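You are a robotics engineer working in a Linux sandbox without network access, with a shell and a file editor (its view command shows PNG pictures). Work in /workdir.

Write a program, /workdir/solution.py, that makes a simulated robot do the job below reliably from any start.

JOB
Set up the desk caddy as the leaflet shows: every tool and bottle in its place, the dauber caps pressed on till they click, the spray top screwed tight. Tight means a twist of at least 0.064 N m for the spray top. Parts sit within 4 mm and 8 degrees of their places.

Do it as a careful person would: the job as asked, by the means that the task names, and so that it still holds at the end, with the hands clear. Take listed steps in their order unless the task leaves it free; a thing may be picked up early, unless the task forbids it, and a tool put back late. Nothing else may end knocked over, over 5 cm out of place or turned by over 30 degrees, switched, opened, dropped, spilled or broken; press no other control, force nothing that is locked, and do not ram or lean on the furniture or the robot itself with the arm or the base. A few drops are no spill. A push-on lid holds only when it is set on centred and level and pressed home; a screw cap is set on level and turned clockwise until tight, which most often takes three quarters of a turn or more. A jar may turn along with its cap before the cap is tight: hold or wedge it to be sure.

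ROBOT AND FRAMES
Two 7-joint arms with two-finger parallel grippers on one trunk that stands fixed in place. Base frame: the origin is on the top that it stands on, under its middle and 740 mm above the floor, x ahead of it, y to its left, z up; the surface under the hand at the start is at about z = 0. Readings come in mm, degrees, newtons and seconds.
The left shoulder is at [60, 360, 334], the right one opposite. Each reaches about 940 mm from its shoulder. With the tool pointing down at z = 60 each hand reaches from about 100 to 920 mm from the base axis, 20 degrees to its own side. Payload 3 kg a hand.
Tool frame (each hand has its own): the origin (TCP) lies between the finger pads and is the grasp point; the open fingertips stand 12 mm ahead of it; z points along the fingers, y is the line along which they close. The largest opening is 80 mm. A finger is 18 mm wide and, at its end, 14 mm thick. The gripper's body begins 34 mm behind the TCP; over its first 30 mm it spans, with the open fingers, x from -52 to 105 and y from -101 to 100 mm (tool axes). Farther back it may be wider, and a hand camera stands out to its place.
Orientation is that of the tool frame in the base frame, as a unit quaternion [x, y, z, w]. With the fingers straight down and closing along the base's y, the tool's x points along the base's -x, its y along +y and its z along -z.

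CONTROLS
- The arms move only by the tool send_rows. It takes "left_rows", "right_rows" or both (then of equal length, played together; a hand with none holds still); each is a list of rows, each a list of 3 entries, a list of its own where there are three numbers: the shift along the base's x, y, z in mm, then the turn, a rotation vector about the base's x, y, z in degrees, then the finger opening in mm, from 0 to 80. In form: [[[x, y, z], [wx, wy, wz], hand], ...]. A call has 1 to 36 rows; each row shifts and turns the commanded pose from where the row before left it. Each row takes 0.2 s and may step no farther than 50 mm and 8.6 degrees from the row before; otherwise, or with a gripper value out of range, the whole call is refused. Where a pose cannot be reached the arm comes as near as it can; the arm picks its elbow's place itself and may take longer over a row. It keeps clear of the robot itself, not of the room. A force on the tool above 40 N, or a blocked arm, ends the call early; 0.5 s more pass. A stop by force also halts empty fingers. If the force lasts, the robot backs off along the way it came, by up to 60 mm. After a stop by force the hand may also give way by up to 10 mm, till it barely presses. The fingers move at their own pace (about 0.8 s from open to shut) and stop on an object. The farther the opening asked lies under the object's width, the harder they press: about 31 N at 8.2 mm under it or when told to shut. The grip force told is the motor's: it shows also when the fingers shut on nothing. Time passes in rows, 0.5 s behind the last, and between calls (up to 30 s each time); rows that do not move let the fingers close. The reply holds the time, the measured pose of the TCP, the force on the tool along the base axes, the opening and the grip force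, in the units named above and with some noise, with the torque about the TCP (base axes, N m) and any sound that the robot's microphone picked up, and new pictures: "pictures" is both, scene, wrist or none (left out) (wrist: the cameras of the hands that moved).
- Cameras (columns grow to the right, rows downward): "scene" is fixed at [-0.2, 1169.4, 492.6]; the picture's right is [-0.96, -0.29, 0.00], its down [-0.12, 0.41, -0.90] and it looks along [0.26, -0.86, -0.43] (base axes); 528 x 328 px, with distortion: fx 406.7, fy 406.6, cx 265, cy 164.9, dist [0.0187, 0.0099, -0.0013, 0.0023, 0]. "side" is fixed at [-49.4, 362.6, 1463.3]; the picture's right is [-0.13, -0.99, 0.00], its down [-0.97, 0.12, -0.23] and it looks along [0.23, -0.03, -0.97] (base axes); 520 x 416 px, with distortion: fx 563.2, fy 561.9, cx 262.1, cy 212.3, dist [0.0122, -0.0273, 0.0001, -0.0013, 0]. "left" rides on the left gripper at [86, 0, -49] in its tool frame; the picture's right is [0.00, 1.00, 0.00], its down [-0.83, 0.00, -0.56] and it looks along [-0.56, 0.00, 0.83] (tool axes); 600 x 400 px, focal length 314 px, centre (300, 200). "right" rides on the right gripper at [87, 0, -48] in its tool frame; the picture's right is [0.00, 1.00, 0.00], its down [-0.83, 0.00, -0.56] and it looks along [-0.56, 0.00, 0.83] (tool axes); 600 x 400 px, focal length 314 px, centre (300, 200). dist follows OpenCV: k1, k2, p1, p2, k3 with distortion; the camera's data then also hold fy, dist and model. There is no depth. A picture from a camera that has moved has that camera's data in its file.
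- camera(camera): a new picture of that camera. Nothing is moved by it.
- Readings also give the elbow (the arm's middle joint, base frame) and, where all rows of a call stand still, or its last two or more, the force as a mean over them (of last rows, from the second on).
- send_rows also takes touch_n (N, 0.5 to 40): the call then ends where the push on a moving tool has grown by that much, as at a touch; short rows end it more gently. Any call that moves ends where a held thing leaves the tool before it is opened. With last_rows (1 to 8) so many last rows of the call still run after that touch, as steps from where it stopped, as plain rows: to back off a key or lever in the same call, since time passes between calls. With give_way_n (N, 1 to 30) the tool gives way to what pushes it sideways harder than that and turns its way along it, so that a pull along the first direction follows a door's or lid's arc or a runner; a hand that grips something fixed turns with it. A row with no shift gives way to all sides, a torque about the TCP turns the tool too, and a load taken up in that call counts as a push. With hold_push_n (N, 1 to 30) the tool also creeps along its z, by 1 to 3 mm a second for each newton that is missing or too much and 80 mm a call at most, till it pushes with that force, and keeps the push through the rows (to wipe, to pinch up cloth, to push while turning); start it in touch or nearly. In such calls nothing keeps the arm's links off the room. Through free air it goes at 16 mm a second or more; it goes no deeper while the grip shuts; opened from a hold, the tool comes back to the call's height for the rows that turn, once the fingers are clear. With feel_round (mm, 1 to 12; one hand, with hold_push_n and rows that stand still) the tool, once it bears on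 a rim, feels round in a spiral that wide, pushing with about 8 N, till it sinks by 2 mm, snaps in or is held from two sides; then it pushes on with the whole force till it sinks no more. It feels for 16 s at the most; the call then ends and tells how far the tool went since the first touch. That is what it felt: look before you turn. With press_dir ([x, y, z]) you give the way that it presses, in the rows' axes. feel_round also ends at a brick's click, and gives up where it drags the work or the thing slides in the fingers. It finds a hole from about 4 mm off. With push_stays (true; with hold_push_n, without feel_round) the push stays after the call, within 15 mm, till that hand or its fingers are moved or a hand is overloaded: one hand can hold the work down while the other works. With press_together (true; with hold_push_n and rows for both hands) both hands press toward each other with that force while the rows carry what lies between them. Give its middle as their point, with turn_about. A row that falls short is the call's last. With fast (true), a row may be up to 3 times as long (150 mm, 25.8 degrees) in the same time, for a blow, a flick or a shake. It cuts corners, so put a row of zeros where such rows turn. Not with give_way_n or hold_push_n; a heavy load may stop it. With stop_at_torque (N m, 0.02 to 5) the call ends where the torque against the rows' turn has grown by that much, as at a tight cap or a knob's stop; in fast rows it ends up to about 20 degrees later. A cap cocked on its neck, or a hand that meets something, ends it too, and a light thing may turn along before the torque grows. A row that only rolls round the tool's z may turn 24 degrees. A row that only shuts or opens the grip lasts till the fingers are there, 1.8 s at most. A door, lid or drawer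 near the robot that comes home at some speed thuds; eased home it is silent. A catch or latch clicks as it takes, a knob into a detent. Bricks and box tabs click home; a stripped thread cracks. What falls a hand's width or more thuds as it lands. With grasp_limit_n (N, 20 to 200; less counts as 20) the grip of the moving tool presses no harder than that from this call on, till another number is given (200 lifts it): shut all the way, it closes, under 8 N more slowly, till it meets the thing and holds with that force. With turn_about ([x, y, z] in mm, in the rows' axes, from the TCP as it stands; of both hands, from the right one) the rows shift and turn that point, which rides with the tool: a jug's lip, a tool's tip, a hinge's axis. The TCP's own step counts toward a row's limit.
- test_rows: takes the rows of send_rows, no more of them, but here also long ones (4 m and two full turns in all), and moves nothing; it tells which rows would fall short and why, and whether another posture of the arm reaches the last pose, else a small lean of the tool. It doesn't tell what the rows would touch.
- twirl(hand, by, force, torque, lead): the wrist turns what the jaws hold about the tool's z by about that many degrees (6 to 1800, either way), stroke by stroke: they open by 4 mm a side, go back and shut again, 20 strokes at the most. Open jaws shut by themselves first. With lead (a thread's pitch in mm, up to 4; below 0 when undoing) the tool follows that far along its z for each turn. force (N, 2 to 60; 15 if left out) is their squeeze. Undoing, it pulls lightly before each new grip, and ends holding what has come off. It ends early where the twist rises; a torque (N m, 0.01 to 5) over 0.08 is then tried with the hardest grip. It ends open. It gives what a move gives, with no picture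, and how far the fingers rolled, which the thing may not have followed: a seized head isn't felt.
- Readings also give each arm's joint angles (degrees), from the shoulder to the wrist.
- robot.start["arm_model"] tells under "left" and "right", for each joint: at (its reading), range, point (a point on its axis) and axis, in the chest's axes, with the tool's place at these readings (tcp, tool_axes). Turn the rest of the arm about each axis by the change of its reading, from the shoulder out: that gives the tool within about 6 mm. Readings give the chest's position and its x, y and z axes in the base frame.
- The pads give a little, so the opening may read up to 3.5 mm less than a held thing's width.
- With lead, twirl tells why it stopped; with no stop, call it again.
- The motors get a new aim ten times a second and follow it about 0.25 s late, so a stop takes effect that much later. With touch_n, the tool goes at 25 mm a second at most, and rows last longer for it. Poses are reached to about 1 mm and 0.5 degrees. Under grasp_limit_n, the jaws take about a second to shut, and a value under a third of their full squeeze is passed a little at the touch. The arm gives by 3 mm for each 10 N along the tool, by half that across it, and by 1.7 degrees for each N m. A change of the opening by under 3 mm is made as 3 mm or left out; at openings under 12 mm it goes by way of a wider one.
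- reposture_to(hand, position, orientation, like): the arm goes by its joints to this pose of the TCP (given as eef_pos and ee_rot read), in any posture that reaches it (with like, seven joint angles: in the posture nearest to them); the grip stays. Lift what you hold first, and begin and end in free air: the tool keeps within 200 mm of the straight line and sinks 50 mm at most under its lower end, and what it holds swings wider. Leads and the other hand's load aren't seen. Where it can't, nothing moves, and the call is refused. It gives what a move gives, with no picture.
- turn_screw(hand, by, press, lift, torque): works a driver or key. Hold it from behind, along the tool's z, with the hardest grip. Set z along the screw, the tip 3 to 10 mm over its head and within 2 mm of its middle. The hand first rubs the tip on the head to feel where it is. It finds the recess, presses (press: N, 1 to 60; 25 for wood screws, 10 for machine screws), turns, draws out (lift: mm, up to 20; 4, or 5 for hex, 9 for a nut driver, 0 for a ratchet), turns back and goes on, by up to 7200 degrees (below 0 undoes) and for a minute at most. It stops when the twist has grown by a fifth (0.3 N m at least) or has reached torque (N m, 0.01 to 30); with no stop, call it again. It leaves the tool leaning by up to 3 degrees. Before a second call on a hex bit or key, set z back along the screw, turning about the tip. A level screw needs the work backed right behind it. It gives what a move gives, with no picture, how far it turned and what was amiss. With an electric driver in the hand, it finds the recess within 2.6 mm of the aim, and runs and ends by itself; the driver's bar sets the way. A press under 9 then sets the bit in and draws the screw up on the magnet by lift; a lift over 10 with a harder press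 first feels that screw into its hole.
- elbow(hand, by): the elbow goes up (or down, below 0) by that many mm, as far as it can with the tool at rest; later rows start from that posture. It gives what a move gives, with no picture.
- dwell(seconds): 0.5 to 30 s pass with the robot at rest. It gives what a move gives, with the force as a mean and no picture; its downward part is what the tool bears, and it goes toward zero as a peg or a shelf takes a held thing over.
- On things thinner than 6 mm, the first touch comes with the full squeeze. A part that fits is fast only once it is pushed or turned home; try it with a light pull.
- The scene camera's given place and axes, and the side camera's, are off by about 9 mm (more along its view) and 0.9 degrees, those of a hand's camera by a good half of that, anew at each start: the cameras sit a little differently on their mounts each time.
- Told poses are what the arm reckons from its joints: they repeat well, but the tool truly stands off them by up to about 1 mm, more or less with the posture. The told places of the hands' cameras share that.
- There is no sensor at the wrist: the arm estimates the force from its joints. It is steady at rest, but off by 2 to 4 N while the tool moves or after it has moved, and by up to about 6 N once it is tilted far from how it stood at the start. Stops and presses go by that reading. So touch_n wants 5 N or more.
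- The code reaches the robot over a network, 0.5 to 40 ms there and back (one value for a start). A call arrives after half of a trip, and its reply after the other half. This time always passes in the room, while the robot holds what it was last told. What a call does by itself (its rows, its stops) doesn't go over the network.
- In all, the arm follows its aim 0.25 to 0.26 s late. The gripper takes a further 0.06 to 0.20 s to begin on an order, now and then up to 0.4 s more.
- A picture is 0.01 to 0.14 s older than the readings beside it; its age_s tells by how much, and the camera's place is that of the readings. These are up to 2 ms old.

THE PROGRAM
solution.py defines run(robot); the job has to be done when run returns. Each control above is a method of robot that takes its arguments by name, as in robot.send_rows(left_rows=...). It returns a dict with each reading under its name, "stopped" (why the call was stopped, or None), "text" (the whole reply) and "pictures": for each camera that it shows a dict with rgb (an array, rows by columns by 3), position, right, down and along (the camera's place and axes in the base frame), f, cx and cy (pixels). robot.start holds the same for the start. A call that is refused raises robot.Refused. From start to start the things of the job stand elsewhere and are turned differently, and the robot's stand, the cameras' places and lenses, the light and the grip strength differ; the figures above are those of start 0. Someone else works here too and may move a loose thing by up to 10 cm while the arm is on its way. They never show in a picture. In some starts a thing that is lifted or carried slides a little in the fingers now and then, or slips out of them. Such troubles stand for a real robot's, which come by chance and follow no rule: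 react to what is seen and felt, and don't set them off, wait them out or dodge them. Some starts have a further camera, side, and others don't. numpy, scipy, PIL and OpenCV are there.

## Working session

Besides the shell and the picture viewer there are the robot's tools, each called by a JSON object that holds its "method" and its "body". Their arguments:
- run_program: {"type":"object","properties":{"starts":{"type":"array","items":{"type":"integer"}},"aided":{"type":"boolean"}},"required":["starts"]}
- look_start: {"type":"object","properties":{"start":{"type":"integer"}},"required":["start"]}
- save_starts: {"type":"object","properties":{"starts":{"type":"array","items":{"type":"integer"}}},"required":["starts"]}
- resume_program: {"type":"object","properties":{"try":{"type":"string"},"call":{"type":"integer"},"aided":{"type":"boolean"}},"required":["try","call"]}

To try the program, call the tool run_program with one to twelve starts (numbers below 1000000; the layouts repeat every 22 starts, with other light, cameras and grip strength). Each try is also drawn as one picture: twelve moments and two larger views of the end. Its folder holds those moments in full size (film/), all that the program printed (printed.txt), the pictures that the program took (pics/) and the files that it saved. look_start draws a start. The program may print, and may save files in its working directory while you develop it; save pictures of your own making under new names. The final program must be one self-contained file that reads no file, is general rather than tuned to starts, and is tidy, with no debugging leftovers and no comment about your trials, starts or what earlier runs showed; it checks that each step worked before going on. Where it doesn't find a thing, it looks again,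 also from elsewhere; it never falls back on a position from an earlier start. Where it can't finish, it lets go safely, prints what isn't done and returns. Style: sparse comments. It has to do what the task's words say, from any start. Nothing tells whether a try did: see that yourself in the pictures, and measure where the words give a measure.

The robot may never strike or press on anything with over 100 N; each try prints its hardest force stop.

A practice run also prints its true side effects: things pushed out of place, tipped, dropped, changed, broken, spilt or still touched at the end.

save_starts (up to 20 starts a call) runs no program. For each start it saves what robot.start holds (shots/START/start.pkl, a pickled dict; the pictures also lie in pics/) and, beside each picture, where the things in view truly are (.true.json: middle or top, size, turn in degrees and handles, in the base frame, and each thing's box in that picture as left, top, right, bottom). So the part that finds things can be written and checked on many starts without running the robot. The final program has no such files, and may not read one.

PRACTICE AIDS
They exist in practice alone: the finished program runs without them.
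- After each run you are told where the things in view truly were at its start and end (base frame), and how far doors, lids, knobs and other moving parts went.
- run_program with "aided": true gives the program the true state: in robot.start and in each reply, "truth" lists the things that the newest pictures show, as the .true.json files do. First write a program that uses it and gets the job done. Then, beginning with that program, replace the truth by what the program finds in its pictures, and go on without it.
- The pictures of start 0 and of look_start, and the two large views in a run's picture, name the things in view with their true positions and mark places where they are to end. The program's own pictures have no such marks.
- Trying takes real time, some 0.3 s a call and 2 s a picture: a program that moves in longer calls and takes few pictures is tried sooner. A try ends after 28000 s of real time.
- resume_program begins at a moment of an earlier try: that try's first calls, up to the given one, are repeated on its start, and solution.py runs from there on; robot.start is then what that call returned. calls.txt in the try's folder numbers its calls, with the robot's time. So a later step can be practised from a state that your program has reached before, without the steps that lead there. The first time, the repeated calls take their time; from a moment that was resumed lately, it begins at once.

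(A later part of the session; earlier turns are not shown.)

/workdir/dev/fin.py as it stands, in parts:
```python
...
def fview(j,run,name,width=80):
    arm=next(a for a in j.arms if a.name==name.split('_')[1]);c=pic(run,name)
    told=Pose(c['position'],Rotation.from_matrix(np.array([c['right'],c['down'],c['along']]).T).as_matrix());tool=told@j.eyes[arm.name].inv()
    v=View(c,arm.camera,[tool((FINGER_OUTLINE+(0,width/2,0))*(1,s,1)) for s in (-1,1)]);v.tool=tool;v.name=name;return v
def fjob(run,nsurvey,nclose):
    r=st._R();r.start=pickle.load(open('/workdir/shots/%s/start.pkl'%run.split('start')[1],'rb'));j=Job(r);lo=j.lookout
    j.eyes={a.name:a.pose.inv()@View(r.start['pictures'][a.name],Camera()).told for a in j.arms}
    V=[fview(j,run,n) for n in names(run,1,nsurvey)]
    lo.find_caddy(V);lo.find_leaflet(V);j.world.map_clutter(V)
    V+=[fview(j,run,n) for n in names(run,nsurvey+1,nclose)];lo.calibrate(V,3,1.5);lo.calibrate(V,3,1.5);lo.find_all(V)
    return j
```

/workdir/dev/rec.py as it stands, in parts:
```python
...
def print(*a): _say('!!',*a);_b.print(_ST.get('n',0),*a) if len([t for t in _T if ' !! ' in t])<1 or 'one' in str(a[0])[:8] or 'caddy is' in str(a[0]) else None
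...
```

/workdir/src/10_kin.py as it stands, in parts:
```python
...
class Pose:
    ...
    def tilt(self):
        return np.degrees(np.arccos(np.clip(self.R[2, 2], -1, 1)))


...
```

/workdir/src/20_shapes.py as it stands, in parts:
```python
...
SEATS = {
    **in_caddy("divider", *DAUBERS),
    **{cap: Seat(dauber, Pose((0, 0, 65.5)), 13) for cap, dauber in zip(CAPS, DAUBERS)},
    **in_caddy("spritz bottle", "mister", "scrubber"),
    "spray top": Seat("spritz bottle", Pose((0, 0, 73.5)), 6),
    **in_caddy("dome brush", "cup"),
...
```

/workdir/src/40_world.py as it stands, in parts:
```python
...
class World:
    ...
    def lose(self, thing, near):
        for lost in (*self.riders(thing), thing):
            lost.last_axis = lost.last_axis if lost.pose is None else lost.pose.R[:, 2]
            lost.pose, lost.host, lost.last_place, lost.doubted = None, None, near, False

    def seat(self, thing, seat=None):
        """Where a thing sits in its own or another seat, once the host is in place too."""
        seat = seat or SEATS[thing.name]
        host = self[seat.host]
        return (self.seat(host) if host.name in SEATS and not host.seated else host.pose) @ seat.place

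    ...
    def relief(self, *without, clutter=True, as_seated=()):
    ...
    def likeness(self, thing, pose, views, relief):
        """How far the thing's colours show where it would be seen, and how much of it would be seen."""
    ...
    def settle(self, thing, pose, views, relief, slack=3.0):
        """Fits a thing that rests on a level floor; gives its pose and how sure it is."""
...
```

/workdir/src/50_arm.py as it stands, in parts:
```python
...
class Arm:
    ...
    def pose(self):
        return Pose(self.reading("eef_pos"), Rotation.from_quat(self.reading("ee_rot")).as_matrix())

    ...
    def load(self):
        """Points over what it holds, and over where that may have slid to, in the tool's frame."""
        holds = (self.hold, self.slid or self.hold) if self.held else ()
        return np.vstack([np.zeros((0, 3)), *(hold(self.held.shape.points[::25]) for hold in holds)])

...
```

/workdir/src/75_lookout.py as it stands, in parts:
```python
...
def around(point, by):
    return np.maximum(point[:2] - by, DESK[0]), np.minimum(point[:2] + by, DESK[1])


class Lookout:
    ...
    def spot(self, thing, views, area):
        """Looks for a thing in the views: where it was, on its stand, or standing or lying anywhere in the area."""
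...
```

```bash
cd /workdir/dev; export OMP_NUM_THREADS=1; cat > t_d678.py <<'E'
from fin import *
R='060_start678';j=fjob(R,46,90);W=j.world
for n in SEATS:
    if n=='dome brush': break
    W[n].pose=W.seat(W[n]);W[n].host=W[SEATS[n].host]
t=W['dome brush'];print(W['leaflet'].pose.p,W.wall)
pickle.dump({k:(v.pose and (v.pose.p,v.pose.R)) for k,v in W.things.items()},open('/tmp/w678.pkl','wb'))
for N,reach in ((['647_left','650_left'],200),(['647_left','650_left','653_left'],300)):
    W.lose(t,np.array([535,30.,100]));V=[fview(j,R,n) for n in N];t0=time.time()
    f=j.lookout.spot(t,V,around(np.array([535,30.]),reach+t.shape.reach))
    print(N,f,f and (np.round(t.centre),round(t.pose.tilt()),W.settle(t,t.pose,V,W.relief(t,clutter=False))[1],[(round(W.settle(t,t.pose,[v],W.relief(t,clutter=False))[1],2),np.round(W.likeness(t,t.pose,[v],W.relief(t,clutter=False)),2)) for v in V]),len(j.lookout.hunches),f'{time.time()-t0:.0f}s',flush=True)
E
timeout 500 python t_d678.py
```

```text
[530.3 310.6   0.5] 682.8951778982381
['647_left', '650_left'] False False 0 8s
['647_left', '650_left', '653_left'] False False 3 15s
```

```bash
cd /workdir/dev; export OMP_NUM_THREADS=1; cat > t_d678.py <<'E'
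from fin import *
R='060_start678';j=fjob(R,46,90);W=j.world
for n in SEATS:
    if n=='dome brush': break
    W[n].pose=W.seat(W[n]);W[n].host=W[SEATS[n].host]
t=W['dome brush']
print({k:v.pose and np.round(v.centre).tolist() for k,v in W.things.items()})
def wrap(name):
    f=getattr(World,name)
    def g(s,*a,**k):
        p,su=f(s,*a,**k)
        if p is not None and su>0.2:
            V=[x for x in a if isinstance(x,list) and isinstance(x[0],View)][0];rl=W.relief(t,clutter=False)
            print('  ',name,np.round(p(t.shape.centre)),round(p.tilt()),round(su,2),[(round(float(W.settle(t,p,[v],rl)[1]),2),np.round(W.likeness(t,p,[v],rl),2).tolist()) for v in V],flush=True)
        return p,su
    setattr(World,name,g)
for n in ('find','rocked','leaning'): wrap(n)
for c in ((535,30.),(520,60.),(500,150.)):
  for N,reach in ((['647_left','650_left','653_left'],300),):
    W.lose(t,np.array([*c,100]));V=[fview(j,R,n) for n in N];t0=time.time()
    f=j.lookout.spot(t,V,around(np.array(c),reach+t.shape.reach))
    print(c,N,f,f and (np.round(t.centre),round(t.pose.tilt())),flush=True)
E
timeout 500 python t_d678.py; cd ..; grep -n "dwel" runs/060_start678/calls.txt; sed -n 590,622p runs/060_start678/calls.txt | awk '{printf "%s:%s:%s ", $1,$2,substr($4,1,4)}'; for n in 647 650 653 657 661; do python -c "
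import json;c=json.load(open('runs/060_start678/pics/${n}_left.json'));print($n,c.get('time_s'),c.get('clock'),c['position'],c['along'])"; done
```

```text
{'caddy': [304.0, 313.0, 15.0], 'leaflet': [605.0, 310.0, 130.0], 'rack': [281.0, 580.0, 10.0], 'holder': [451.0, 279.0, 10.0], 'divider': [302.0, 333.0, 46.0], 'black dauber': [346.0, 299.0, 45.0], 'teal dauber': [350.0, 249.0, 45.0], 'pink dauber': [353.0, 200.0, 45.0], 'first cap': [346.0, 299.0, 81.0], 'second cap': [350.0, 249.0, 81.0], 'third cap': [353.0, 200.0, 81.0], 'spritz bottle': [265.0, 294.0, 45.0], 'mister': [268.0, 244.0, 47.0], 'scrubber': [271.0, 195.0, 37.0], 'spray top': [265.0, 294.0, 97.0], 'dome brush': [539.0, 26.0, 28.0], 'cup': [529.0, 624.0, 39.0], 'glue pen': [281.0, 584.0, 20.0], 'detail brush': [365.0, 556.0, 19.0], 'mop brush': [189.0, 578.0, 20.0], 'creaser': [323.0, 573.0, 17.0], 'ruler': [234.0, 578.0, 16.0]}
   find [ 677. -216.   28.] 0 0.21 [(0.0, [0.38, 0.09]), (0.0, [0.12, 0.02]), (0.21, [0.72, 0.42])]
   find [ 686. -240.   26.] 72 0.3 [(0.0, [0.0, 0.0]), (0.0, [0.7, 0.03]), (0.24, [0.88, 0.37])]
   find [ 554. -264.   29.] 150 0.37 [(0.0, [0.0, 0.0]), (0.31, [0.89, 0.3]), (0.33, [0.8, 0.38])]
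   rocked [ 557. -265.   29.] 150 0.36 [(0.0, [0.0, 0.0]), (0.22, [0.87, 0.3]), (0.43, [0.77, 0.34])]
   find [ 606. -231.   33.] 20 0.25 [(0.0, [0.04, 0.01]), (0.04, [0.77, 0.35]), (0.24, [0.76, 0.36])]
   find [ 554. -248.   33.] 40 0.29 [(0.0, [0.0, 0.0]), (0.19, [0.88, 0.39]), (0.23, [0.76, 0.4])]
   find [ 557. -252.   30.] 60 0.33 [(0.0, [0.0, 0.0]), (0.27, [0.89, 0.35]), (0.3, [0.75, 0.42])]
   find [ 684. -247.   26.] 80 0.35 [(0.0, [0.0, 0.0]), (0.06, [0.72, 0.04]), (0.36, [0.89, 0.4])]
   find [ 682. -229.   27.] 100 0.27 [(0.0, [0.54, 0.02]), (0.0, [0.78, 0.01]), (0.23, [0.85, 0.43])]
   find [ 681. -240.   28.] 120 0.3 [(0.0, [0.0, 0.0]), (0.03, [0.74, 0.02]), (0.32, [0.86, 0.42])]
   find [ 558. -264.   29.] 140 0.35 [(0.0, [0.0, 0.0]), (0.27, [0.9, 0.34]), (0.38, [0.81, 0.39])]
   find [ 555. -265.   29.] 160 0.33 [(0.0, [0.0, 0.0]), (0.19, [0.89, 0.23]), (0.35, [0.81, 0.42])]
(535, 30.0) ['647_left', '650_left', '653_left'] False False
   find [ 544. -236.   28.] 0 0.2 [(0.0, [0.1, 0.06]), (0.1, [0.73, 0.4]), (0.15, [0.6, 0.42])]
   find [ 685. -242.   26.] 72 0.33 [(0.0, [0.0, 0.0]), (0.05, [0.65, 0.04]), (0.27, [0.87, 0.38])]
   find [ 555. -260.   29.] 150 0.29 [(0.0, [0.0, 0.0]), (0.15, [0.84, 0.3]), (0.27, [0.83, 0.36])]
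   rocked [ 557. -263.   29.] 150 0.31 [(0.0, [0.0, 0.0]), (0.24, [0.86, 0.32]), (0.41, [0.77, 0.34])]
   find [ 673. -221.   33.] 20 0.25 [(0.0, [0.27, 0.04]), (0.01, [0.2, 0.02]), (0.22, [0.82, 0.38])]
   find [ 555. -249.   33.] 40 0.34 [(0.0, [0.0, 0.0]), (0.25, [0.86, 0.4]), (0.26, [0.81, 0.4])]
   find [ 689. -231.   30.] 60 0.36 [(0.0, [0.0, 0.0]), (0.0, [0.0, 0.0]), (0.25, [0.89, 0.36])]
   find [ 697. -241.   26.] 80 0.25 [(0.0, [0.0, 0.0]), (0.0, [0.0, 0.0]), (0.18, [0.86, 0.4])]
   find [ 557. -267.   27.] 100 0.34 [(0.0, [0.0, 0.0]), (0.31, [0.91, 0.34]), (0.32, [0.81, 0.44])]
   find [ 689. -230.   28.] 120 0.23 [(0.0, [0.16, 0.0]), (0.0, [0.0, 0.0]), (0.19, [0.76, 0.4])]
   find [ 554. -254.   29.] 140 0.23 [(0.0, [0.0, 0.0]), (0.11, [0.8, 0.3]), (0.16, [0.79, 0.38])]
   find [ 554. -255.   29.] 160 0.28 [(0.0, [0.0, 0.0]), (0.15, [0.82, 0.31]), (0.27, [0.72, 0.34])]
(520, 60.0) ['647_left', '650_left', '653_left'] False False
   find [722. -83.  33.] 40 0.23 [(0.0, [0.0, 0.0]), (0.07, [0.88, 0.39]), (0.37, [0.92, 0.4])]
(500, 150.0) ['647_left', '650_left', '653_left'] False False
594:594 979.4 s dwell
590:969.8:send 591:970.6:test 592:972.7:send 593:973.8:send 594:979.4:dwel 595:980.5:test 596:984.8:send 597:985.7:send 598:986.9:test 599:990.6:send 600:991.6:send 601:1000.9:test 602:1004.6:send 603:1005.6:send 604:1026.3:test 605:1030.5:send 606:1031.4:send 607:1031.7:test 608:1034.0:send 609:1035.6:send 610:1037.4:send 611:1038.2:test 612:1039.1:send 613:1040.7:repo 614:1041.8:repo 615:1042.9:repo 616:1043.0:test 617:1043.9:send 618:1044.8:send 619:1046.0:send 620:1047.0:send 621:1050.4:send 622:1052.8:send 647 None None [464.4, -0.5, 272.1] [0.2617, 0.0938, -0.9606]
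650 None None [294.0, 37.3, 212.7] [0.7306, -0.0308, -0.6821]
653 None None [489.6, 344.7, 279.9] [0.1118, -0.7622, -0.6377]
657 None None [462.4, 641.8, 167.9] [0.316, -0.0897, -0.9445]
661 None None [462.5, 642.9, 167.3] [0.3147, -0.0923, -0.9447]
```

```bash
cd /workdir; tail -150 runs/060_start660/calls.txt | awk '{printf "%s:%s:%s ", $1,$2,substr($4,1,4)}'; echo; ls runs/060_start660/pics | grep png | sort -n | tail -42 | sed 's/\.png//g' | tr '\n' ' '; echo; sed -n 1,245p src/70_pilot.py
```

```text
934:1667.7:test 935:1669.2:send 936:1670.0:repo 937:1672.3:repo 938:1674.6:repo 939:1674.7:test 940:1676.1:send 941:1676.5:test 942:1680.6:send 943:1680.9:test 944:1681.8:send 945:1685.2:repo 946:1685.2:test 947:1685.9:send 948:1687.0:send 949:1687.0:test 950:1689.4:send 951:1689.4:test 952:1693.1:send 953:1693.3:test 954:1695.2:send 955:1696.6:send 956:1699.3:send 957:1700.4:send 958:1701.4:send 959:1702.5:send 960:1703.4:send 961:1710.8:test 962:1712.1:send 963:1715.0:repo 964:1717.8:repo 965:1717.8:test 966:1718.7:send 967:1721.7:test 968:1724.5:test 969:1734.9:test 970:1752.0:test 971:1752.7:send 972:1755.4:repo 973:1755.5:test 974:1756.2:send 975:1756.5:test 976:1764.2:send 977:1765.5:send 978:1765.9:test 979:1766.6:send 980:1769.6:repo 981:1771.8:repo 982:1771.9:test 983:1772.9:send 984:1774.2:send 985:1774.3:test 986:1776.6:send 987:1776.6:test 988:1780.2:send 989:1780.4:test 990:1783.0:send 991:1784.4:send 992:1786.9:send 993:1788.0:send 994:1789.2:send 995:1790.5:send 996:1791.4:send 997:1815.1:test 998:1815.9:send 999:1820.0:repo 1000:1820.0:test 1001:1820.7:send 1002:1821.0:test 1003:1827.5:send 1004:1828.4:send 1005:1831.7:send 1006:1832.6:send 1007:1834.0:send 1008:1842.1:test 1009:1844.0:send 1010:1846.8:repo 1011:1849.7:repo 1012:1849.7:test 1013:1850.4:send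 1014:1850.7:test 1015:1851.4:send 1016:1853.9:repo 1017:1856.3:repo 1018:1856.3:test 1019:1858.2:send 1020:1859.2:send 1021:1859.3:test 1022:1861.0:send 1023:1862.0:send 1024:1863.3:send 1025:1866.2:test 1026:1870.4:send 1027:1870.6:test 1028:1876.9:send 1029:1878.2:send 1030:1878.2:test 1031:1883.2:send 1032:1883.3:test 1033:1886.8:send 1034:1887.0:test 1035:1888.9:send 1036:1890.3:send 1037:1893.0:send 1038:1894.2:send 1039:1895.1:send 1040:1896.4:send 1041:1897.3:send 1042:1897.6:test 1043:1898.6:send 1044:1900.1:repo 1045:1902.2:repo 1046:1904.9:repo 1047:1904.9:test 1048:1905.6:send 1049:1906.1:test 1050:1912.6:send 1051:1913.4:test 1052:1922.6:send 1053:1924.4:send 1054:1926.1:send 1055:1926.7:test 1056:1930.4:send 1057:1931.4:send 1058:1939.1:send 1059:1944.0:send 1060:1948.3:send 1061:1949.4:send 1062:1952.0:send 1063:1953.1:send 1064:1955.3:send 1065:1956.3:send 1066:1958.8:send 1067:1961.1:send 1068:1962.0:send 1069:1963.6:send 1070:1965.3:test 1071:1969.6:send 1072:1970.5:send 1073:1972.1:test 1074:1975.8:send 1075:1976.7:send 1076:1978.3:test 1077:1984.5:send 1078:1985.4:send 1079:1986.4:test 1080:1987.4:send 1081:1992.3:repo 1082:1992.4:test 1083:1993.1:send 
810_right 813_right 821_left 825_left 829_left 840_right 842_right 845_right 863_left 873_left 884_right 902_left 906_left 920_right 922_right 925_right 956_left 958_left 963_left 966_left 982_left 984_left 987_left 1010_right 1012_right 1015_right 1047_left 1049_left 1052_left 1065_left 1068_left 1082_right 1086_right 1093_left 1095_left 1098_left 1116_right 1119_right 1132_left 1135_left 1138_left 1141_left 
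# ---------------------------------------------------------------- getting about

Route = namedtuple("Route", "cost station rise swings sink")
# the room that a way by the joints keeps: to a joint's end, the arm's base, the other arm and the things
AMPLE = np.array([6.0, 20, 50, 24])
CEILING = 430
ASIDE = np.array([rz(yaw) @ ry(slant) @ UP for yaw in range(0, 360, 30) for slant in (20, 35, 55, 90)])


class Router:
    """Finds ways for one arm from where it is."""

    def __init__(self, planner, arm, opening, ceiling, thorough):
        self.planner, self.arm, self.beside, self.thorough = planner, arm, planner.other(arm).posture, thorough
        self.relief, self.kit = planner.world.relief(arm.held), planner.world.relief_of(SEATS, arm.held)
        width = arm.width if opening is None else opening
        self.cloud = self.hand = arm.cloud(arm.width, width)[::2]
        self.rises = self.perches(arm.pose, arm.posture, ceiling)
        self.rises += islice((step for step in self.sidesteps(arm.pose, arm.posture) if arm.can_glide(step[0])), 4)
        # The fingers narrow before the arm swings, and widen after.
        self.hand = arm.cloud(min(arm.width, width), width)[::2]

    def low_routes(self, stations, hover):
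        """Ways by rows, no higher than need be."""
        arm, cloud, relief = self.arm, self.cloud, self.relief
        start, share = arm.pose, np.linspace(0, 1, 13)
        routes, paths = [], []
        for station in stations:
            goal = station.tool
            short = twist(goal.R @ start.R.T)
            for sweep in (short, short - 360 * np.sign(short)):
                if abs(sweep) > 300:
                    continue
                R = rz(sweep * share) @ rotmat(share[:, None] * rotvec(rz(-sweep) @ goal.R @ start.R.T)) @ start.R
                around = cloud @ R.transpose(0, 2, 1)
                for bulge in (0, 90, 200, -90):
                    p = start.p + share[:, None] * (goal.raised(hover).p - start.p)
                    p[:, 0] += bulge * np.sin(np.pi * share)
                    swept = around + p[:, None]
                    kit = self.kit.height(swept, 24)
                    needs = [((np.maximum(relief.height(swept, margin), kit) - around[..., 2]).max() + 22, price)
                             for margin, price in ((24, 0), (8, 2), (4, 5))]
                    price, cruise = min((price + need / 60, need) for need, price in needs)
                    if cruise < 480:
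                        p[:, 2] = np.maximum(p[:, 2], cruise)
                        cost = station.cost - station.strain + price + abs(sweep) / 150 + abs(bulge) / 120
                        across = [Pose(*pose) for pose in zip(p, R)]
                        routes.append(Route(cost, station, [across[0], *across, across[-1], goal.raised(hover)], (), ()))
                        paths.append([start.towards(across[0], 0.5), *across,
                                      *(across[-1].towards(goal, s) for s in (0.35, 0.7, 1))])
        if not routes:
            return []
        q, strain = np.tile(arm.posture, (len(routes), 1)), []
        for poses in zip(*paths):
            q, ok = arm.chain.solve(q, np.array([a.p for a in poses]), np.array([a.R for a in poses]), 4)
            strain.append(self.planner.strain(arm, q, relief, self.beside) + np.where(ok, 0, np.inf))
        strain = 0.7 * strain[-1] + 0.3 * np.max(strain, 0)
        return [route._replace(cost=route.cost + s) for route, s in zip(routes, strain) if np.isfinite(s)]

    def leeway(self, q):
        """The room that each posture leaves, as in AMPLE."""
        chain, hand, k = self.arm.chain, np.full(len(q), -np.inf), np.arange(len(q))
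        (p, R), balls = chain.tool(q), chain.balls(q)
        points = self.hand @ R.transpose(0, 2, 1).astype(np.float32) + p[:, None].astype(np.float32)
        for margin in (24, 14, 8, 4, 0):
            k = k[hand[k] < margin]
            above = (points[k, :, 2] - self.relief.height(points[k], margin)).min(1)
            hand[k] = np.maximum(hand[k], np.minimum(margin, 0.6 * above))
        gaps = own_gap(balls, self.relief), self.planner.gap_between(self.arm, balls, self.beside)
        return np.minimum(AMPLE, np.c_[(chain.slack(q), *gaps, hand)])

    def perches(self, pose, posture, ceiling=CEILING):
        """The poses and postures straight above this one that leave the hand most room."""
        tools, q = [pose], posture[None]
        for z in np.arange(pose.p[2] + 25, ceiling, 25):
            higher, ok = self.arm.chain.posture_near(q[-1], pose.at_height(z))
            if not ok:
                break
            tools, q = [*tools, pose.at_height(z)], np.vstack([q, higher])
        room = self.leeway(q)
        reached = np.logical_and.accumulate((room > np.minimum(room[0], AMPLE * 0.6) - 1)[:, :3].all(1))
        best = np.flatnonzero(reached & (room[:, 3] >= room[reached, 3].max()))
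        return [(tools[k], q[k]) for k in best[::-2] if all(apart(q[k], bad) > 60 for bad in self.arm.refused) or k == 0]

    def sidesteps(self, pose, posture):
        """The poses and postures, straight aside of this one in several ways, that leave more room; the best first."""
        q, R, free = np.tile(posture, (len(ASIDE), 1)), np.tile(pose.R, (len(ASIDE), 1, 1)), np.ones(len(ASIDE), bool)
        first, best = self.leeway(posture[None])[0], {}
        least = np.r_[np.minimum(first, AMPLE * 0.6)[:3], 8] - 1
        for far in range(15, 200, 15) if self.thorough else ():
            q, ok = self.arm.chain.solve(q, pose.p + far * ASIDE, R, 4)
            room = self.leeway(q)
            free &= ok & (room > least).all(1)
            gain = (room / AMPLE).min(1) - (first / AMPLE).min() + far / 2000
            best.update({k: (gain[k], pose.shifted(far * ASIDE[k]), q[k]) for k in np.flatnonzero(free)
                         if gain[k] > best.get(k, (0.1,))[0]})
        return [(tool, q) for _, tool, q in sorted(best.values(), key=lambda step: -step[0])]

    def passage(self, ends):
        """A test of straight ways by the joints. Near the ends it puts up with as little room as these have."""
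        least, up = self.leeway(ends) - AMPLE / 20, self.arm.pose.R[2]
        level = min(0.6, (self.arm.chain.tool(ends)[1][:, 2] @ up).min() - 0.3) if self.arm.held else -2
        refused = np.reshape(self.arm.refused, (-1, 7))

        def free(q):
            far = apart(q[:, None], ends)
            need = np.minimum(AMPLE, (least + AMPLE * np.maximum(0, far - 40)[..., None] / 400).min(1))
            shunned = (apart(q[:, None], refused) < np.minimum(far.min(1, keepdims=True), 250)).any(1)
            return (self.leeway(q) >= need).all(1) & (self.arm.chain.tool(q)[1][:, 2] @ up > level) & ~shunned

        def clear(a, b):
            a, b = np.broadcast_arrays(a, b)
            ok, pieces = free(b), 2
            while (k := np.flatnonzero(ok & (apart(a, b) > 10 * pieces))).size:
                shares = np.arange(1, pieces, 2)[:, None, None] / pieces
                ok[k] = free((a[k] + shares * (b - a)[k]).reshape(-1, 7)).reshape(-1, len(k)).all(0)
                pieces *= 2
            return ok

        return clear

    def search(self, starts, goals, clear):
        """Grows ways at random from both ends till two of them meet; gives the postures on it, or None."""
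        chain, trees = self.arm.chain, [[[q] for q in ends] for ends in (starts, goals)]
        for side in (0, 1) * (90 if self.thorough else 25):
            tips, others = (np.array([way[-1] for way in trees[k]]) for k in (side, 1 - side))
            u = DICE.random((3, 90, 1))
            aims = starts[0] + (1.4 * u[0] - 0.2) * (goals[0] - starts[0])
            raised = aims * (1, 0, 0, 0, 0, 0, 1) + (0, -20, 0, 135, 0, 65, 0) + np.outer(aims[:, 2], (0.7, 0, 0, 0, 0, 0, 0))
            aims += np.sqrt(u[1]) * (raised - aims) + DICE.normal(0, 25, aims.shape)
            k = apart(aims[:, None], tips).argmin(1)
            k[::2] = DICE.integers(len(tips), size=45)
            aims[::2] = tips[k[::2]] + DICE.normal(0, 40, (45, 7))
            aims = np.clip(aims, chain.low + (8, 8, 8, 30, 8, 8, 8), chain.high - 8) - tips[k]
            new = tips[k] + aims * np.minimum(1, 30 * 40 ** u[2] / apart(aims, 0)[:, None])
            ways = [[*trees[side][i], q] for i, q, ok in zip(k, new, clear(tips[k], new)) if ok]
            if ways:
                new = np.array([way[-1] for way in ways])
                k = (apart(new[:, None], others) * DICE.uniform(1, 1.5, (len(new), len(others)))).argmin(1)
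                whole = [way + trees[1 - side][i][::-1] for way, i, ok in zip(ways, k, clear(new, others[k])) if ok]
                if whole:
                    return np.array(min(whole, key=lambda way: apart(np.diff(way, axis=0), 0).sum()))[::1 - 2 * side]
                trees[side] += ways
        return None

    def hops(self, a, b):
        """The way by the joints from a to b, cut at (pose, posture) into pieces that keep near a straight line.

        Where the arm is cramped they are short, so that the robot doesn't choose a way of its own."""
        chain, q = self.arm.chain, np.linspace(a, b, 9)
        (p, R), balls = chain.tool(q), chain.balls(q)
        straight = norm(p - np.linspace(p[0], p[-1], 9)).max() < 170 and p[:, 2].min() > p[[0, -1], 2].min() - 30
        cramped = (chain.slack(q).min() < 12 or ball_gaps(balls, balls, BALL_LINKS >= 5, BALL_LINKS <= 2).min() < 80
                   or self.planner.gap_between(self.arm, balls, self.beside).min() < 90)
        if straight and not (cramped and apart(a, b) > 260):
            return [(Pose(p[-1], R[-1]), b)]
        return self.hops(a, q[4]) + self.hops(q[4], b)

    def high_route(self, station, hover, searching):
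        """A way by the joints, above everything, which ends in the station's own posture."""
        above = station.tool.raised(hover)
        posture = self.arm.chain.posture_near(station.posture, above)[0]
        sinks = self.perches(above, posture) + self.sidesteps(above, posture)[:4]
        if not self.rises or not sinks:
            return None
        starts, goals = (np.array([q for _, q in perches]) for perches in (self.rises, sinks))
        clear = self.passage(np.vstack([starts, goals]))
        height = 150 if self.arm.held else 250
        pairs = sorted(product(self.rises, sinks), key=lambda pair: sum(abs(tool.p[2] - height) for tool, _ in pair))
        pairs = np.array([(a, b) for (_, a), (_, b) in pairs])
        way = next(iter(pairs[clear(pairs[:, 0], pairs[:, 1])]), None)
        way = self.search(starts, goals, clear) if way is None and searching else way
        if way is None:
            return None
        rise, stops, turns = self.rises[apart(starts, way[0]).argmin()][0], [], 0
        while len(way) > 1:
            skip = 1 + np.flatnonzero(clear(way[:1], way[1:])).max(initial=0)
            stops, way, turns = stops + self.hops(way[0], way[skip]), way[skip:], turns + 1.3
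        return Route(station.cost + (10 if self.arm.held else 4) + turns, station, [rise], stops, [above])

    def routes(self, stations, hover, by_rows, by_joints):
        now = self.arm.pose.R
        near = sorted(stations, key=lambda s: s.cost + norm(rotvec(s.tool.R @ now.T)) / 120)
        routes = self.low_routes(near[:by_rows * (5 if by_joints else 30)], hover)
        for station in stations[:3 * by_joints]:
            if station.cost + 5 < min((route.cost for route in routes), default=np.inf):
                routes += filter(None, [self.high_route(station, hover, not routes)])
        return sorted(routes, key=lambda route: route.cost)


class Pilot:
    def __init__(self, planner):
        self.planner = planner

    def park(self, arm, far=False):
        berth = arm.far_berth if far else arm.berth
        if abs(arm.posture - berth.posture).max() > 15:
            self.travel(arm, [berth], alone=False, by_rows=False)

    def make_way(self, arm, stations, hover):
        """Parks the other arm, and this one first if that is needed for it."""
        other, postures = self.planner.other(arm), [arm.posture]
        for station, up in product(stations[:2], (0, hover, hover + APPROACH) if hover else (0,)):
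            postures.append(arm.chain.posture_near(station.posture, station.tool.raised(up))[0])
        balls = arm.chain.balls(np.array(postures))
        near, far = (self.planner.crowding(arm, balls, berth.posture) for berth in (other.berth, other.far_berth))
        for order in ([], [arm]):
            with suppress(NoWay):
                for first in order:
                    self.park(first)
                return self.park(other, far=(near > far + FAR_COST).any())

    def travel(self, arm, stations, hover=0.0, opening=None, alone=True, by_rows=True):
        """Takes the hand to hover over the best of these stations that it finds a way to, and gives that station."""
        if alone and stations:
            self.make_way(arm, stations, hover)
        arm.refused.clear()
        for k, ways in enumerate([(by_rows, True), *[(True, False), (False, True)] * 2, (True, True)]):
            ceiling = arm.ceiling(CEILING) if k and ways[1] else CEILING
            routes = Router(self.planner, arm, opening, ceiling, k > 2 and ways[1]).routes(stations, hover, *ways)[:6]
            route = next((route for route in routes
                          if arm.can_glide(*route.rise, *([] if route.swings else [route.station.tool]))), None)
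            failed = [route.station] if route else stations[:3 * ways[1]]
            if route:
                arm.glide(*route.rise, opening=opening)
                if not route.swings:
                    return route.station
                if opening is not None and opening < arm.width:
                    arm.set_fingers(opening)
                if not all(arm.swing(*stop, piecemeal=True) for stop in route.swings):
                    continue
                if arm.can_glide(*route.sink, route.station.tool):
                    arm.glide(*route.sink, opening=opening)
                    return route.station
            self.planner.barred += [(arm, station.tool) for station in failed]
            stations = [s for s in stations if not any(alike(s.tool.p, s.tool.R, bad.tool) for bad in failed)] or stations
        self.planner.barred.append((arm, stations[0].tool))
        raise NoWay(f"the {arm.name} hand finds no way there")
```

View /workdir/runs/060_start660/film.png

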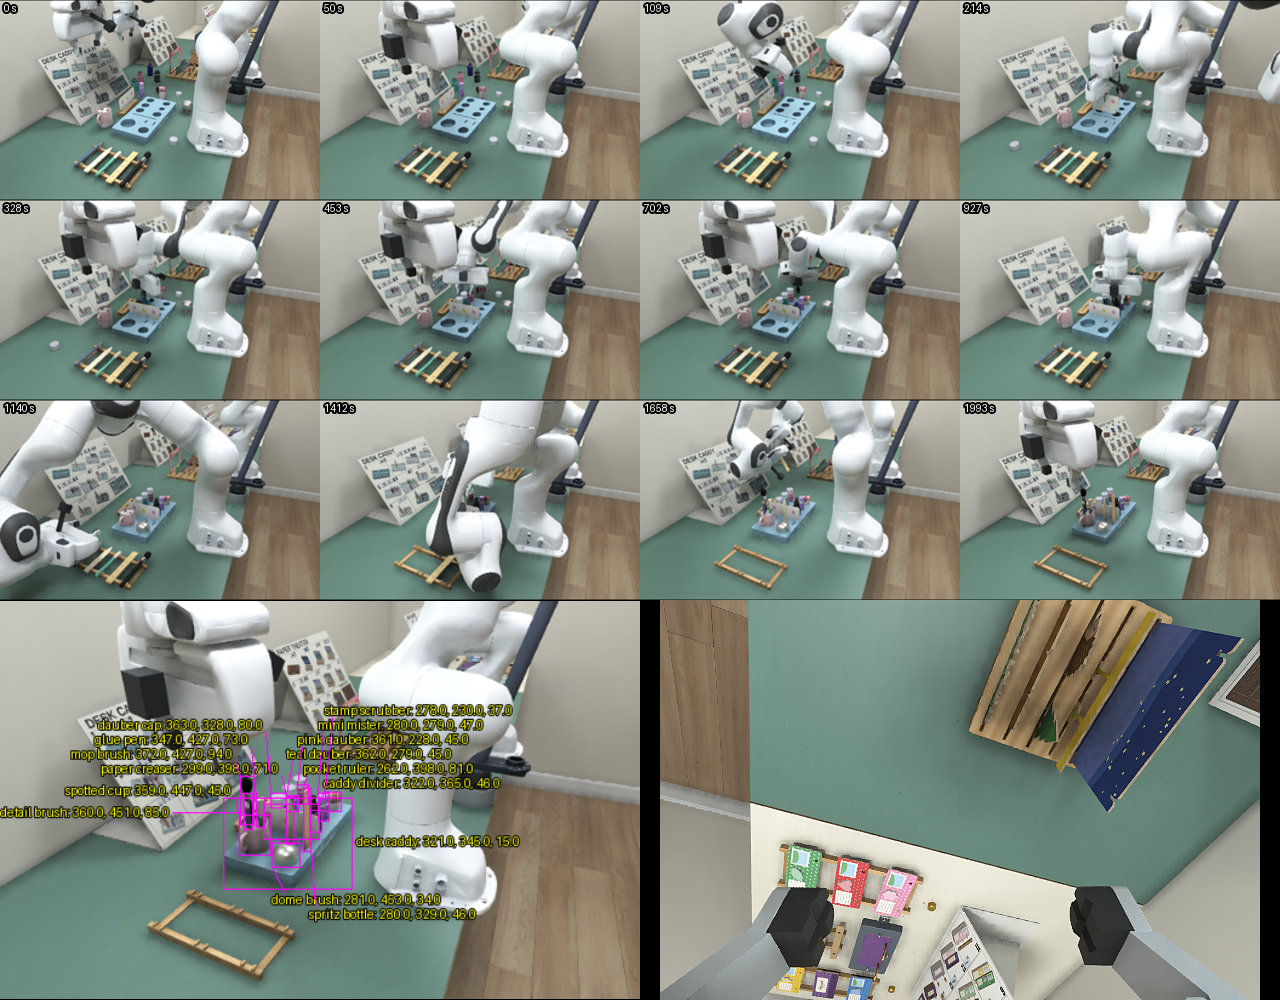

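```bash
cd /workdir; python - <<'E'
import cv2,numpy as np,json
N=['956_left','958_left','963_left','966_left','982_left','987_left','1010_right','1015_right','1047_left','1052_left','1065_left','1068_left','1082_right','1086_right','1093_left','1098_left']
ims=[]
for n in N:
    im=cv2.imread(f'runs/060_start660/pics/{n}.png');c=json.load(open(f'runs/060_start660/pics/{n}.json'))
    cv2.putText(im,n+str(np.round(c['position'])),(5,24),0,0.8,(0,255,255),2);ims.append(im)
cv2.imwrite('view/d660.png',cv2.resize(np.vstack([np.hstack(ims[k:k+4]) for k in range(0,16,4)]),None,fx=0.55,fy=0.55,interpolation=cv2.INTER_AREA))
E
sed -n 60,290p src/50_arm.py
```

```text
        clouds.append(grid[((grid == low) | (grid == high)).any(1)])
    cloud = np.vstack(clouds)
    return cloud[~within(boxes, cloud, -0.5)].astype(np.float32)


@cache
def finger_cloud(opening):
    return box_cloud(finger_boxes(opening), 9)


PALM_CLOUD = box_cloud(PALM, 14)


def grip_at(shape, pose, width, cost):
    """A grip whose opening also lets the fingers rise past a round thing's head."""
    body = shape.parts[0]
    head = 0 if shape.order else 2 * body.half[body.z > pose.p[2]].max(initial=0)
    return Grip(pose, width, min(80, 2 * round(max(width + 10, head + 5, 16) / 2)), cost)


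def backed(tool, by):
    return tool.shifted(-by * tool.R[:, 2])


class Arm:
    def __init__(self, name, robot, readings):
        self.name, self.robot, self.readings = name, robot, readings
        self.chain = Chain(robot.start["arm_model"][name], np.array(robot.start["chest position"]))
        self.camera, self.opening = Camera(), 80.0
        self.held = self.hold = self.meant = self.taken = self.slid = None
        self.heard, self.trail, self.refused, self.balks = "", [], [], 0
        self.side = np.sign(self.chain.shoulder[1])
        self.berth, self.far_berth = (self.station_towards(bearing * self.side) for bearing in (70, 150))

    def station_towards(self, bearing):
        tool = Pose(self.chain.shoulder * (1, 1, 0) + rz(bearing) @ (420, 0, 380), tool_axes(bearing))
        return Station(0.0, tool, self.chain.postures(tool.p[None], tool.R[None])[0][0, 0], 0.0)

    def reading(self, name):
        return np.array(self.readings[f"{self.name}_{name}"], float)

    @property
    def pose(self):
        return Pose(self.reading("eef_pos"), Rotation.from_quat(self.reading("ee_rot")).as_matrix())

    @property
    def posture(self):
        return self.reading("joint angles")

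    @property
    def width(self):
        return float(self.reading("width"))

    def at(self, station):
        return norm(self.pose.p - station.tool.p) < 30

    @property
    def parked(self):
        return self.at(self.berth) or self.at(self.far_berth)

    def load(self):
        """Points over what it holds, and over where that may have slid to, in the tool's frame."""
        holds = (self.hold, self.slid or self.hold) if self.held else ()
        return np.vstack([np.zeros((0, 3)), *(hold(self.held.shape.points[::25]) for hold in holds)])

    def cloud(self, *widths):
        """Points over the hand and its load, with the fingers at each of these widths."""
        return np.vstack([PALM_CLOUD, *map(finger_cloud, set(map(round, widths))), self.load()]).astype(np.float32)

    def screens(self):
        """The corners of each box that the hand is made of."""
        boxes = np.vstack([PALM, finger_boxes(self.width)])
        return [self.pose(list(product(*box.T))) for box in boxes]

    def link_screens(self):
        """Points round each ball of the arm's links."""
        balls = self.chain.balls(self.posture[None])[0]
        return [ball + 0.85 * radius * ROUND for ball, radius in zip(balls, LINK_BALLS[:, 4])]

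    def sees(self, point):
        x, y, z = (self.pose @ EYE).inv()(point)
        return abs(x) < 0.55 * z and abs(y) < 0.85 * z

    def ask(self, control, **arguments):
        try:
            return getattr(self.robot, control)(**arguments)
        except self.robot.Refused as refusal:
            raise NoWay(f"the {self.name} arm refuses: {refusal}") from None

    def call(self, control, **arguments):
        reply = self.ask(control, **arguments)
        self.readings.update(reply)
        self.heard += str(reply.get("heard", ""))
        if self.held:
            self.held.pose = self.pose @ self.hold
        return reply

    def rows(self, start, pose, mm, degrees=8.0):
        n = steps_between(start, pose, mm, degrees)
        return [[((pose.p - start.p) / n).tolist(), (rotvec(pose.R @ start.R.T) / n).tolist(), self.opening]] * n

    def still(self, count):
        return [[[0, 0, 0], [0, 0, 0], self.opening]] * count

    def send(self, rows, pictures=None, **options):
        for first in range(0, len(rows), 36):
            wanted = {"pictures": pictures} if pictures and first + 36 >= len(rows) else {}
            reply = self.call("send_rows", **{f"{self.name}_rows": rows[first:first + 36]}, **wanted, **options)
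            if reply["stopped"]:
                break
        self.mind_load(reply)
        return reply

    def mind_load(self, reply):
        if self.held and "left the tool" in (reply["stopped"] or ""):
            raise Dropped(self)

    def can_glide(self, *path):
        rows = [row for a, b in zip([self.pose, *path], path) for row in self.rows(a, b, 900, 90)]
        return "fall short" not in self.ask("test_rows", **{f"{self.name}_rows": rows})["text"]

    def ceiling(self, limit):
        """The height to which the robot lets the hand rise straight up."""
        heights = np.arange(self.pose.p[2] + 25, limit, 25)[::-1]
        return next((z + 1 for z in heights if self.can_glide(self.pose.at_height(z))), 0)

    def glide(self, *path, mm=40.0, opening=None, look=False):
        """Moves through free air, with a new opening after the first leg; gives the camera's view there if asked."""
        rows = []
        for a, b in zip([self.pose, *path], path):
            rows += self.rows(a, b, mm)
            self.trail.append((a, None))
            self.opening = self.opening if opening is None else opening
        reply = self.send(rows + self.still(2 * look), "wrist" if look else None)
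        if reply["stopped"]:
            raise Bump(self)
        if path and norm(self.pose.p - path[-1].p) > 8:
            raise NoWay(f"the {self.name} hand falls short")
        return self.view(reply) if look else None

    def retrace(self):
        """Goes back along its trail."""
        for by_rows, stops in groupby(self.trail[::-1], lambda stop: stop[1] is None):
            if by_rows:
                self.glide(*(tool for tool, _ in stops))
            elif not all(self.swing(*stop, piecemeal=True) for stop in stops):
                raise NoWay(f"the {self.name} hand can't go back")

    def look(self):
        return self.glide(look=True)

    def view(self, reply):
        fingers = [self.pose((FINGER_OUTLINE + (0, self.width / 2, 0)) * (1, side, 1)) for side in (-1, 1)]
        view = View(reply["pictures"][self.name], self.camera, fingers)
        view.tool = self.pose
        return view

    def feel(self, *legs, force=8.0):
        """Goes to each (pose, mm a row) till it touches something; tells whether it did."""
        starts = [self.pose, *(pose for pose, _ in legs)]
        rows = [row for start, (pose, mm) in zip(starts, legs) for row in self.rows(start, pose, mm, 2)]
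        return bool(self.send(rows + self.still(1), touch_n=force)["stopped"])

    @property
    def push(self):
        return self.reading("contact_force")[2]

    def bear(self, force, turn=0.0, **options):
        """Turns about the vertical, and sinks or rises by what brings its push nearer to this force."""
        sink = np.clip(0.08 * (force - self.push), -2, 1.5)
        if self.send([[[0, 0, -sink / 2], [0, 0, turn / 2], self.opening]] * 2, **options)["stopped"]:
            raise Bump(self)

    def set_fingers(self, opening):
        self.opening = float(np.clip(opening, 0, 80))
        self.send(self.still(1))

    def grasp(self, thing, hold, goal, grip):
        """Shuts the fingers on a thing that would have this pose in the tool's frame, were the tool at its goal."""
        self.meant, hold = grip._replace(pose=hold.inv()), hold.shifted(self.pose.inv()(goal.p) * (1, 0, 1))
        self.set_fingers(0)
        if abs(self.width + 0.5 - grip.width) > grip.play:
            raise Setback(f"the {self.name} hand shut to {self.width:.0f} mm, not {grip.width:.0f}")
        up = self.pose.R[2]
        level = Pose(R=ry(np.degrees(np.arctan2(up[0], up[2]))))
        self.held, self.hold, self.taken = thing, hold, (hold, level)
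        self.heard, self.slid, self.balks, thing.host = "", None, 0, None

    def grip(self):
        return grip_at(self.held.shape, self.hold.inv(), self.width + 0.5, 0.0)

    def ease(self):
        """Takes the push off the tool."""
        for _ in range(3):
            if self.push > 5:
                self.send([[[0, 0, 0.22 * (self.push - 2)], [0, 0, 0], self.opening]] * 2)

    def let_go(self, opening):
        self.held = None
        self.set_fingers(opening)

    def reposture(self, tool, posture):
        """The reply, or None if the robot finds no way."""
        with suppress(NoWay):
            return self.call("reposture_to", hand=self.name, position=tool.p.tolist(), like=posture.tolist(),
                             orientation=Rotation.from_matrix(tool.R).as_quat().tolist())

    def swing(self, tool, posture, piecemeal=False):
        """Goes by the joints, or in pieces if the robot won't do it in one; tells whether it got there."""
        start = self.pose, self.posture
        reply = self.reposture(tool, posture)
        if not reply:
            return piecemeal and self.swing_in_pieces(tool, posture)
        self.trail.append(start)
        self.mind_load(reply)
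        if reply["stopped"]:
            bump = Bump(self)
            self.reposture(*start)
            raise bump
        return True

    def swing_in_pieces(self, tool, posture):
        q = np.linspace(self.posture, posture, 2 + int(apart(self.posture, posture) // 150))[1:]
        for stop, way in zip([*map(Pose, *self.chain.tool(q))][:-1] + [tool], q):
            if not self.swing(stop, way):
                if not self.can_glide(stop):
                    self.refused.append(way)
                    return False
                self.glide(stop)
        return True
```

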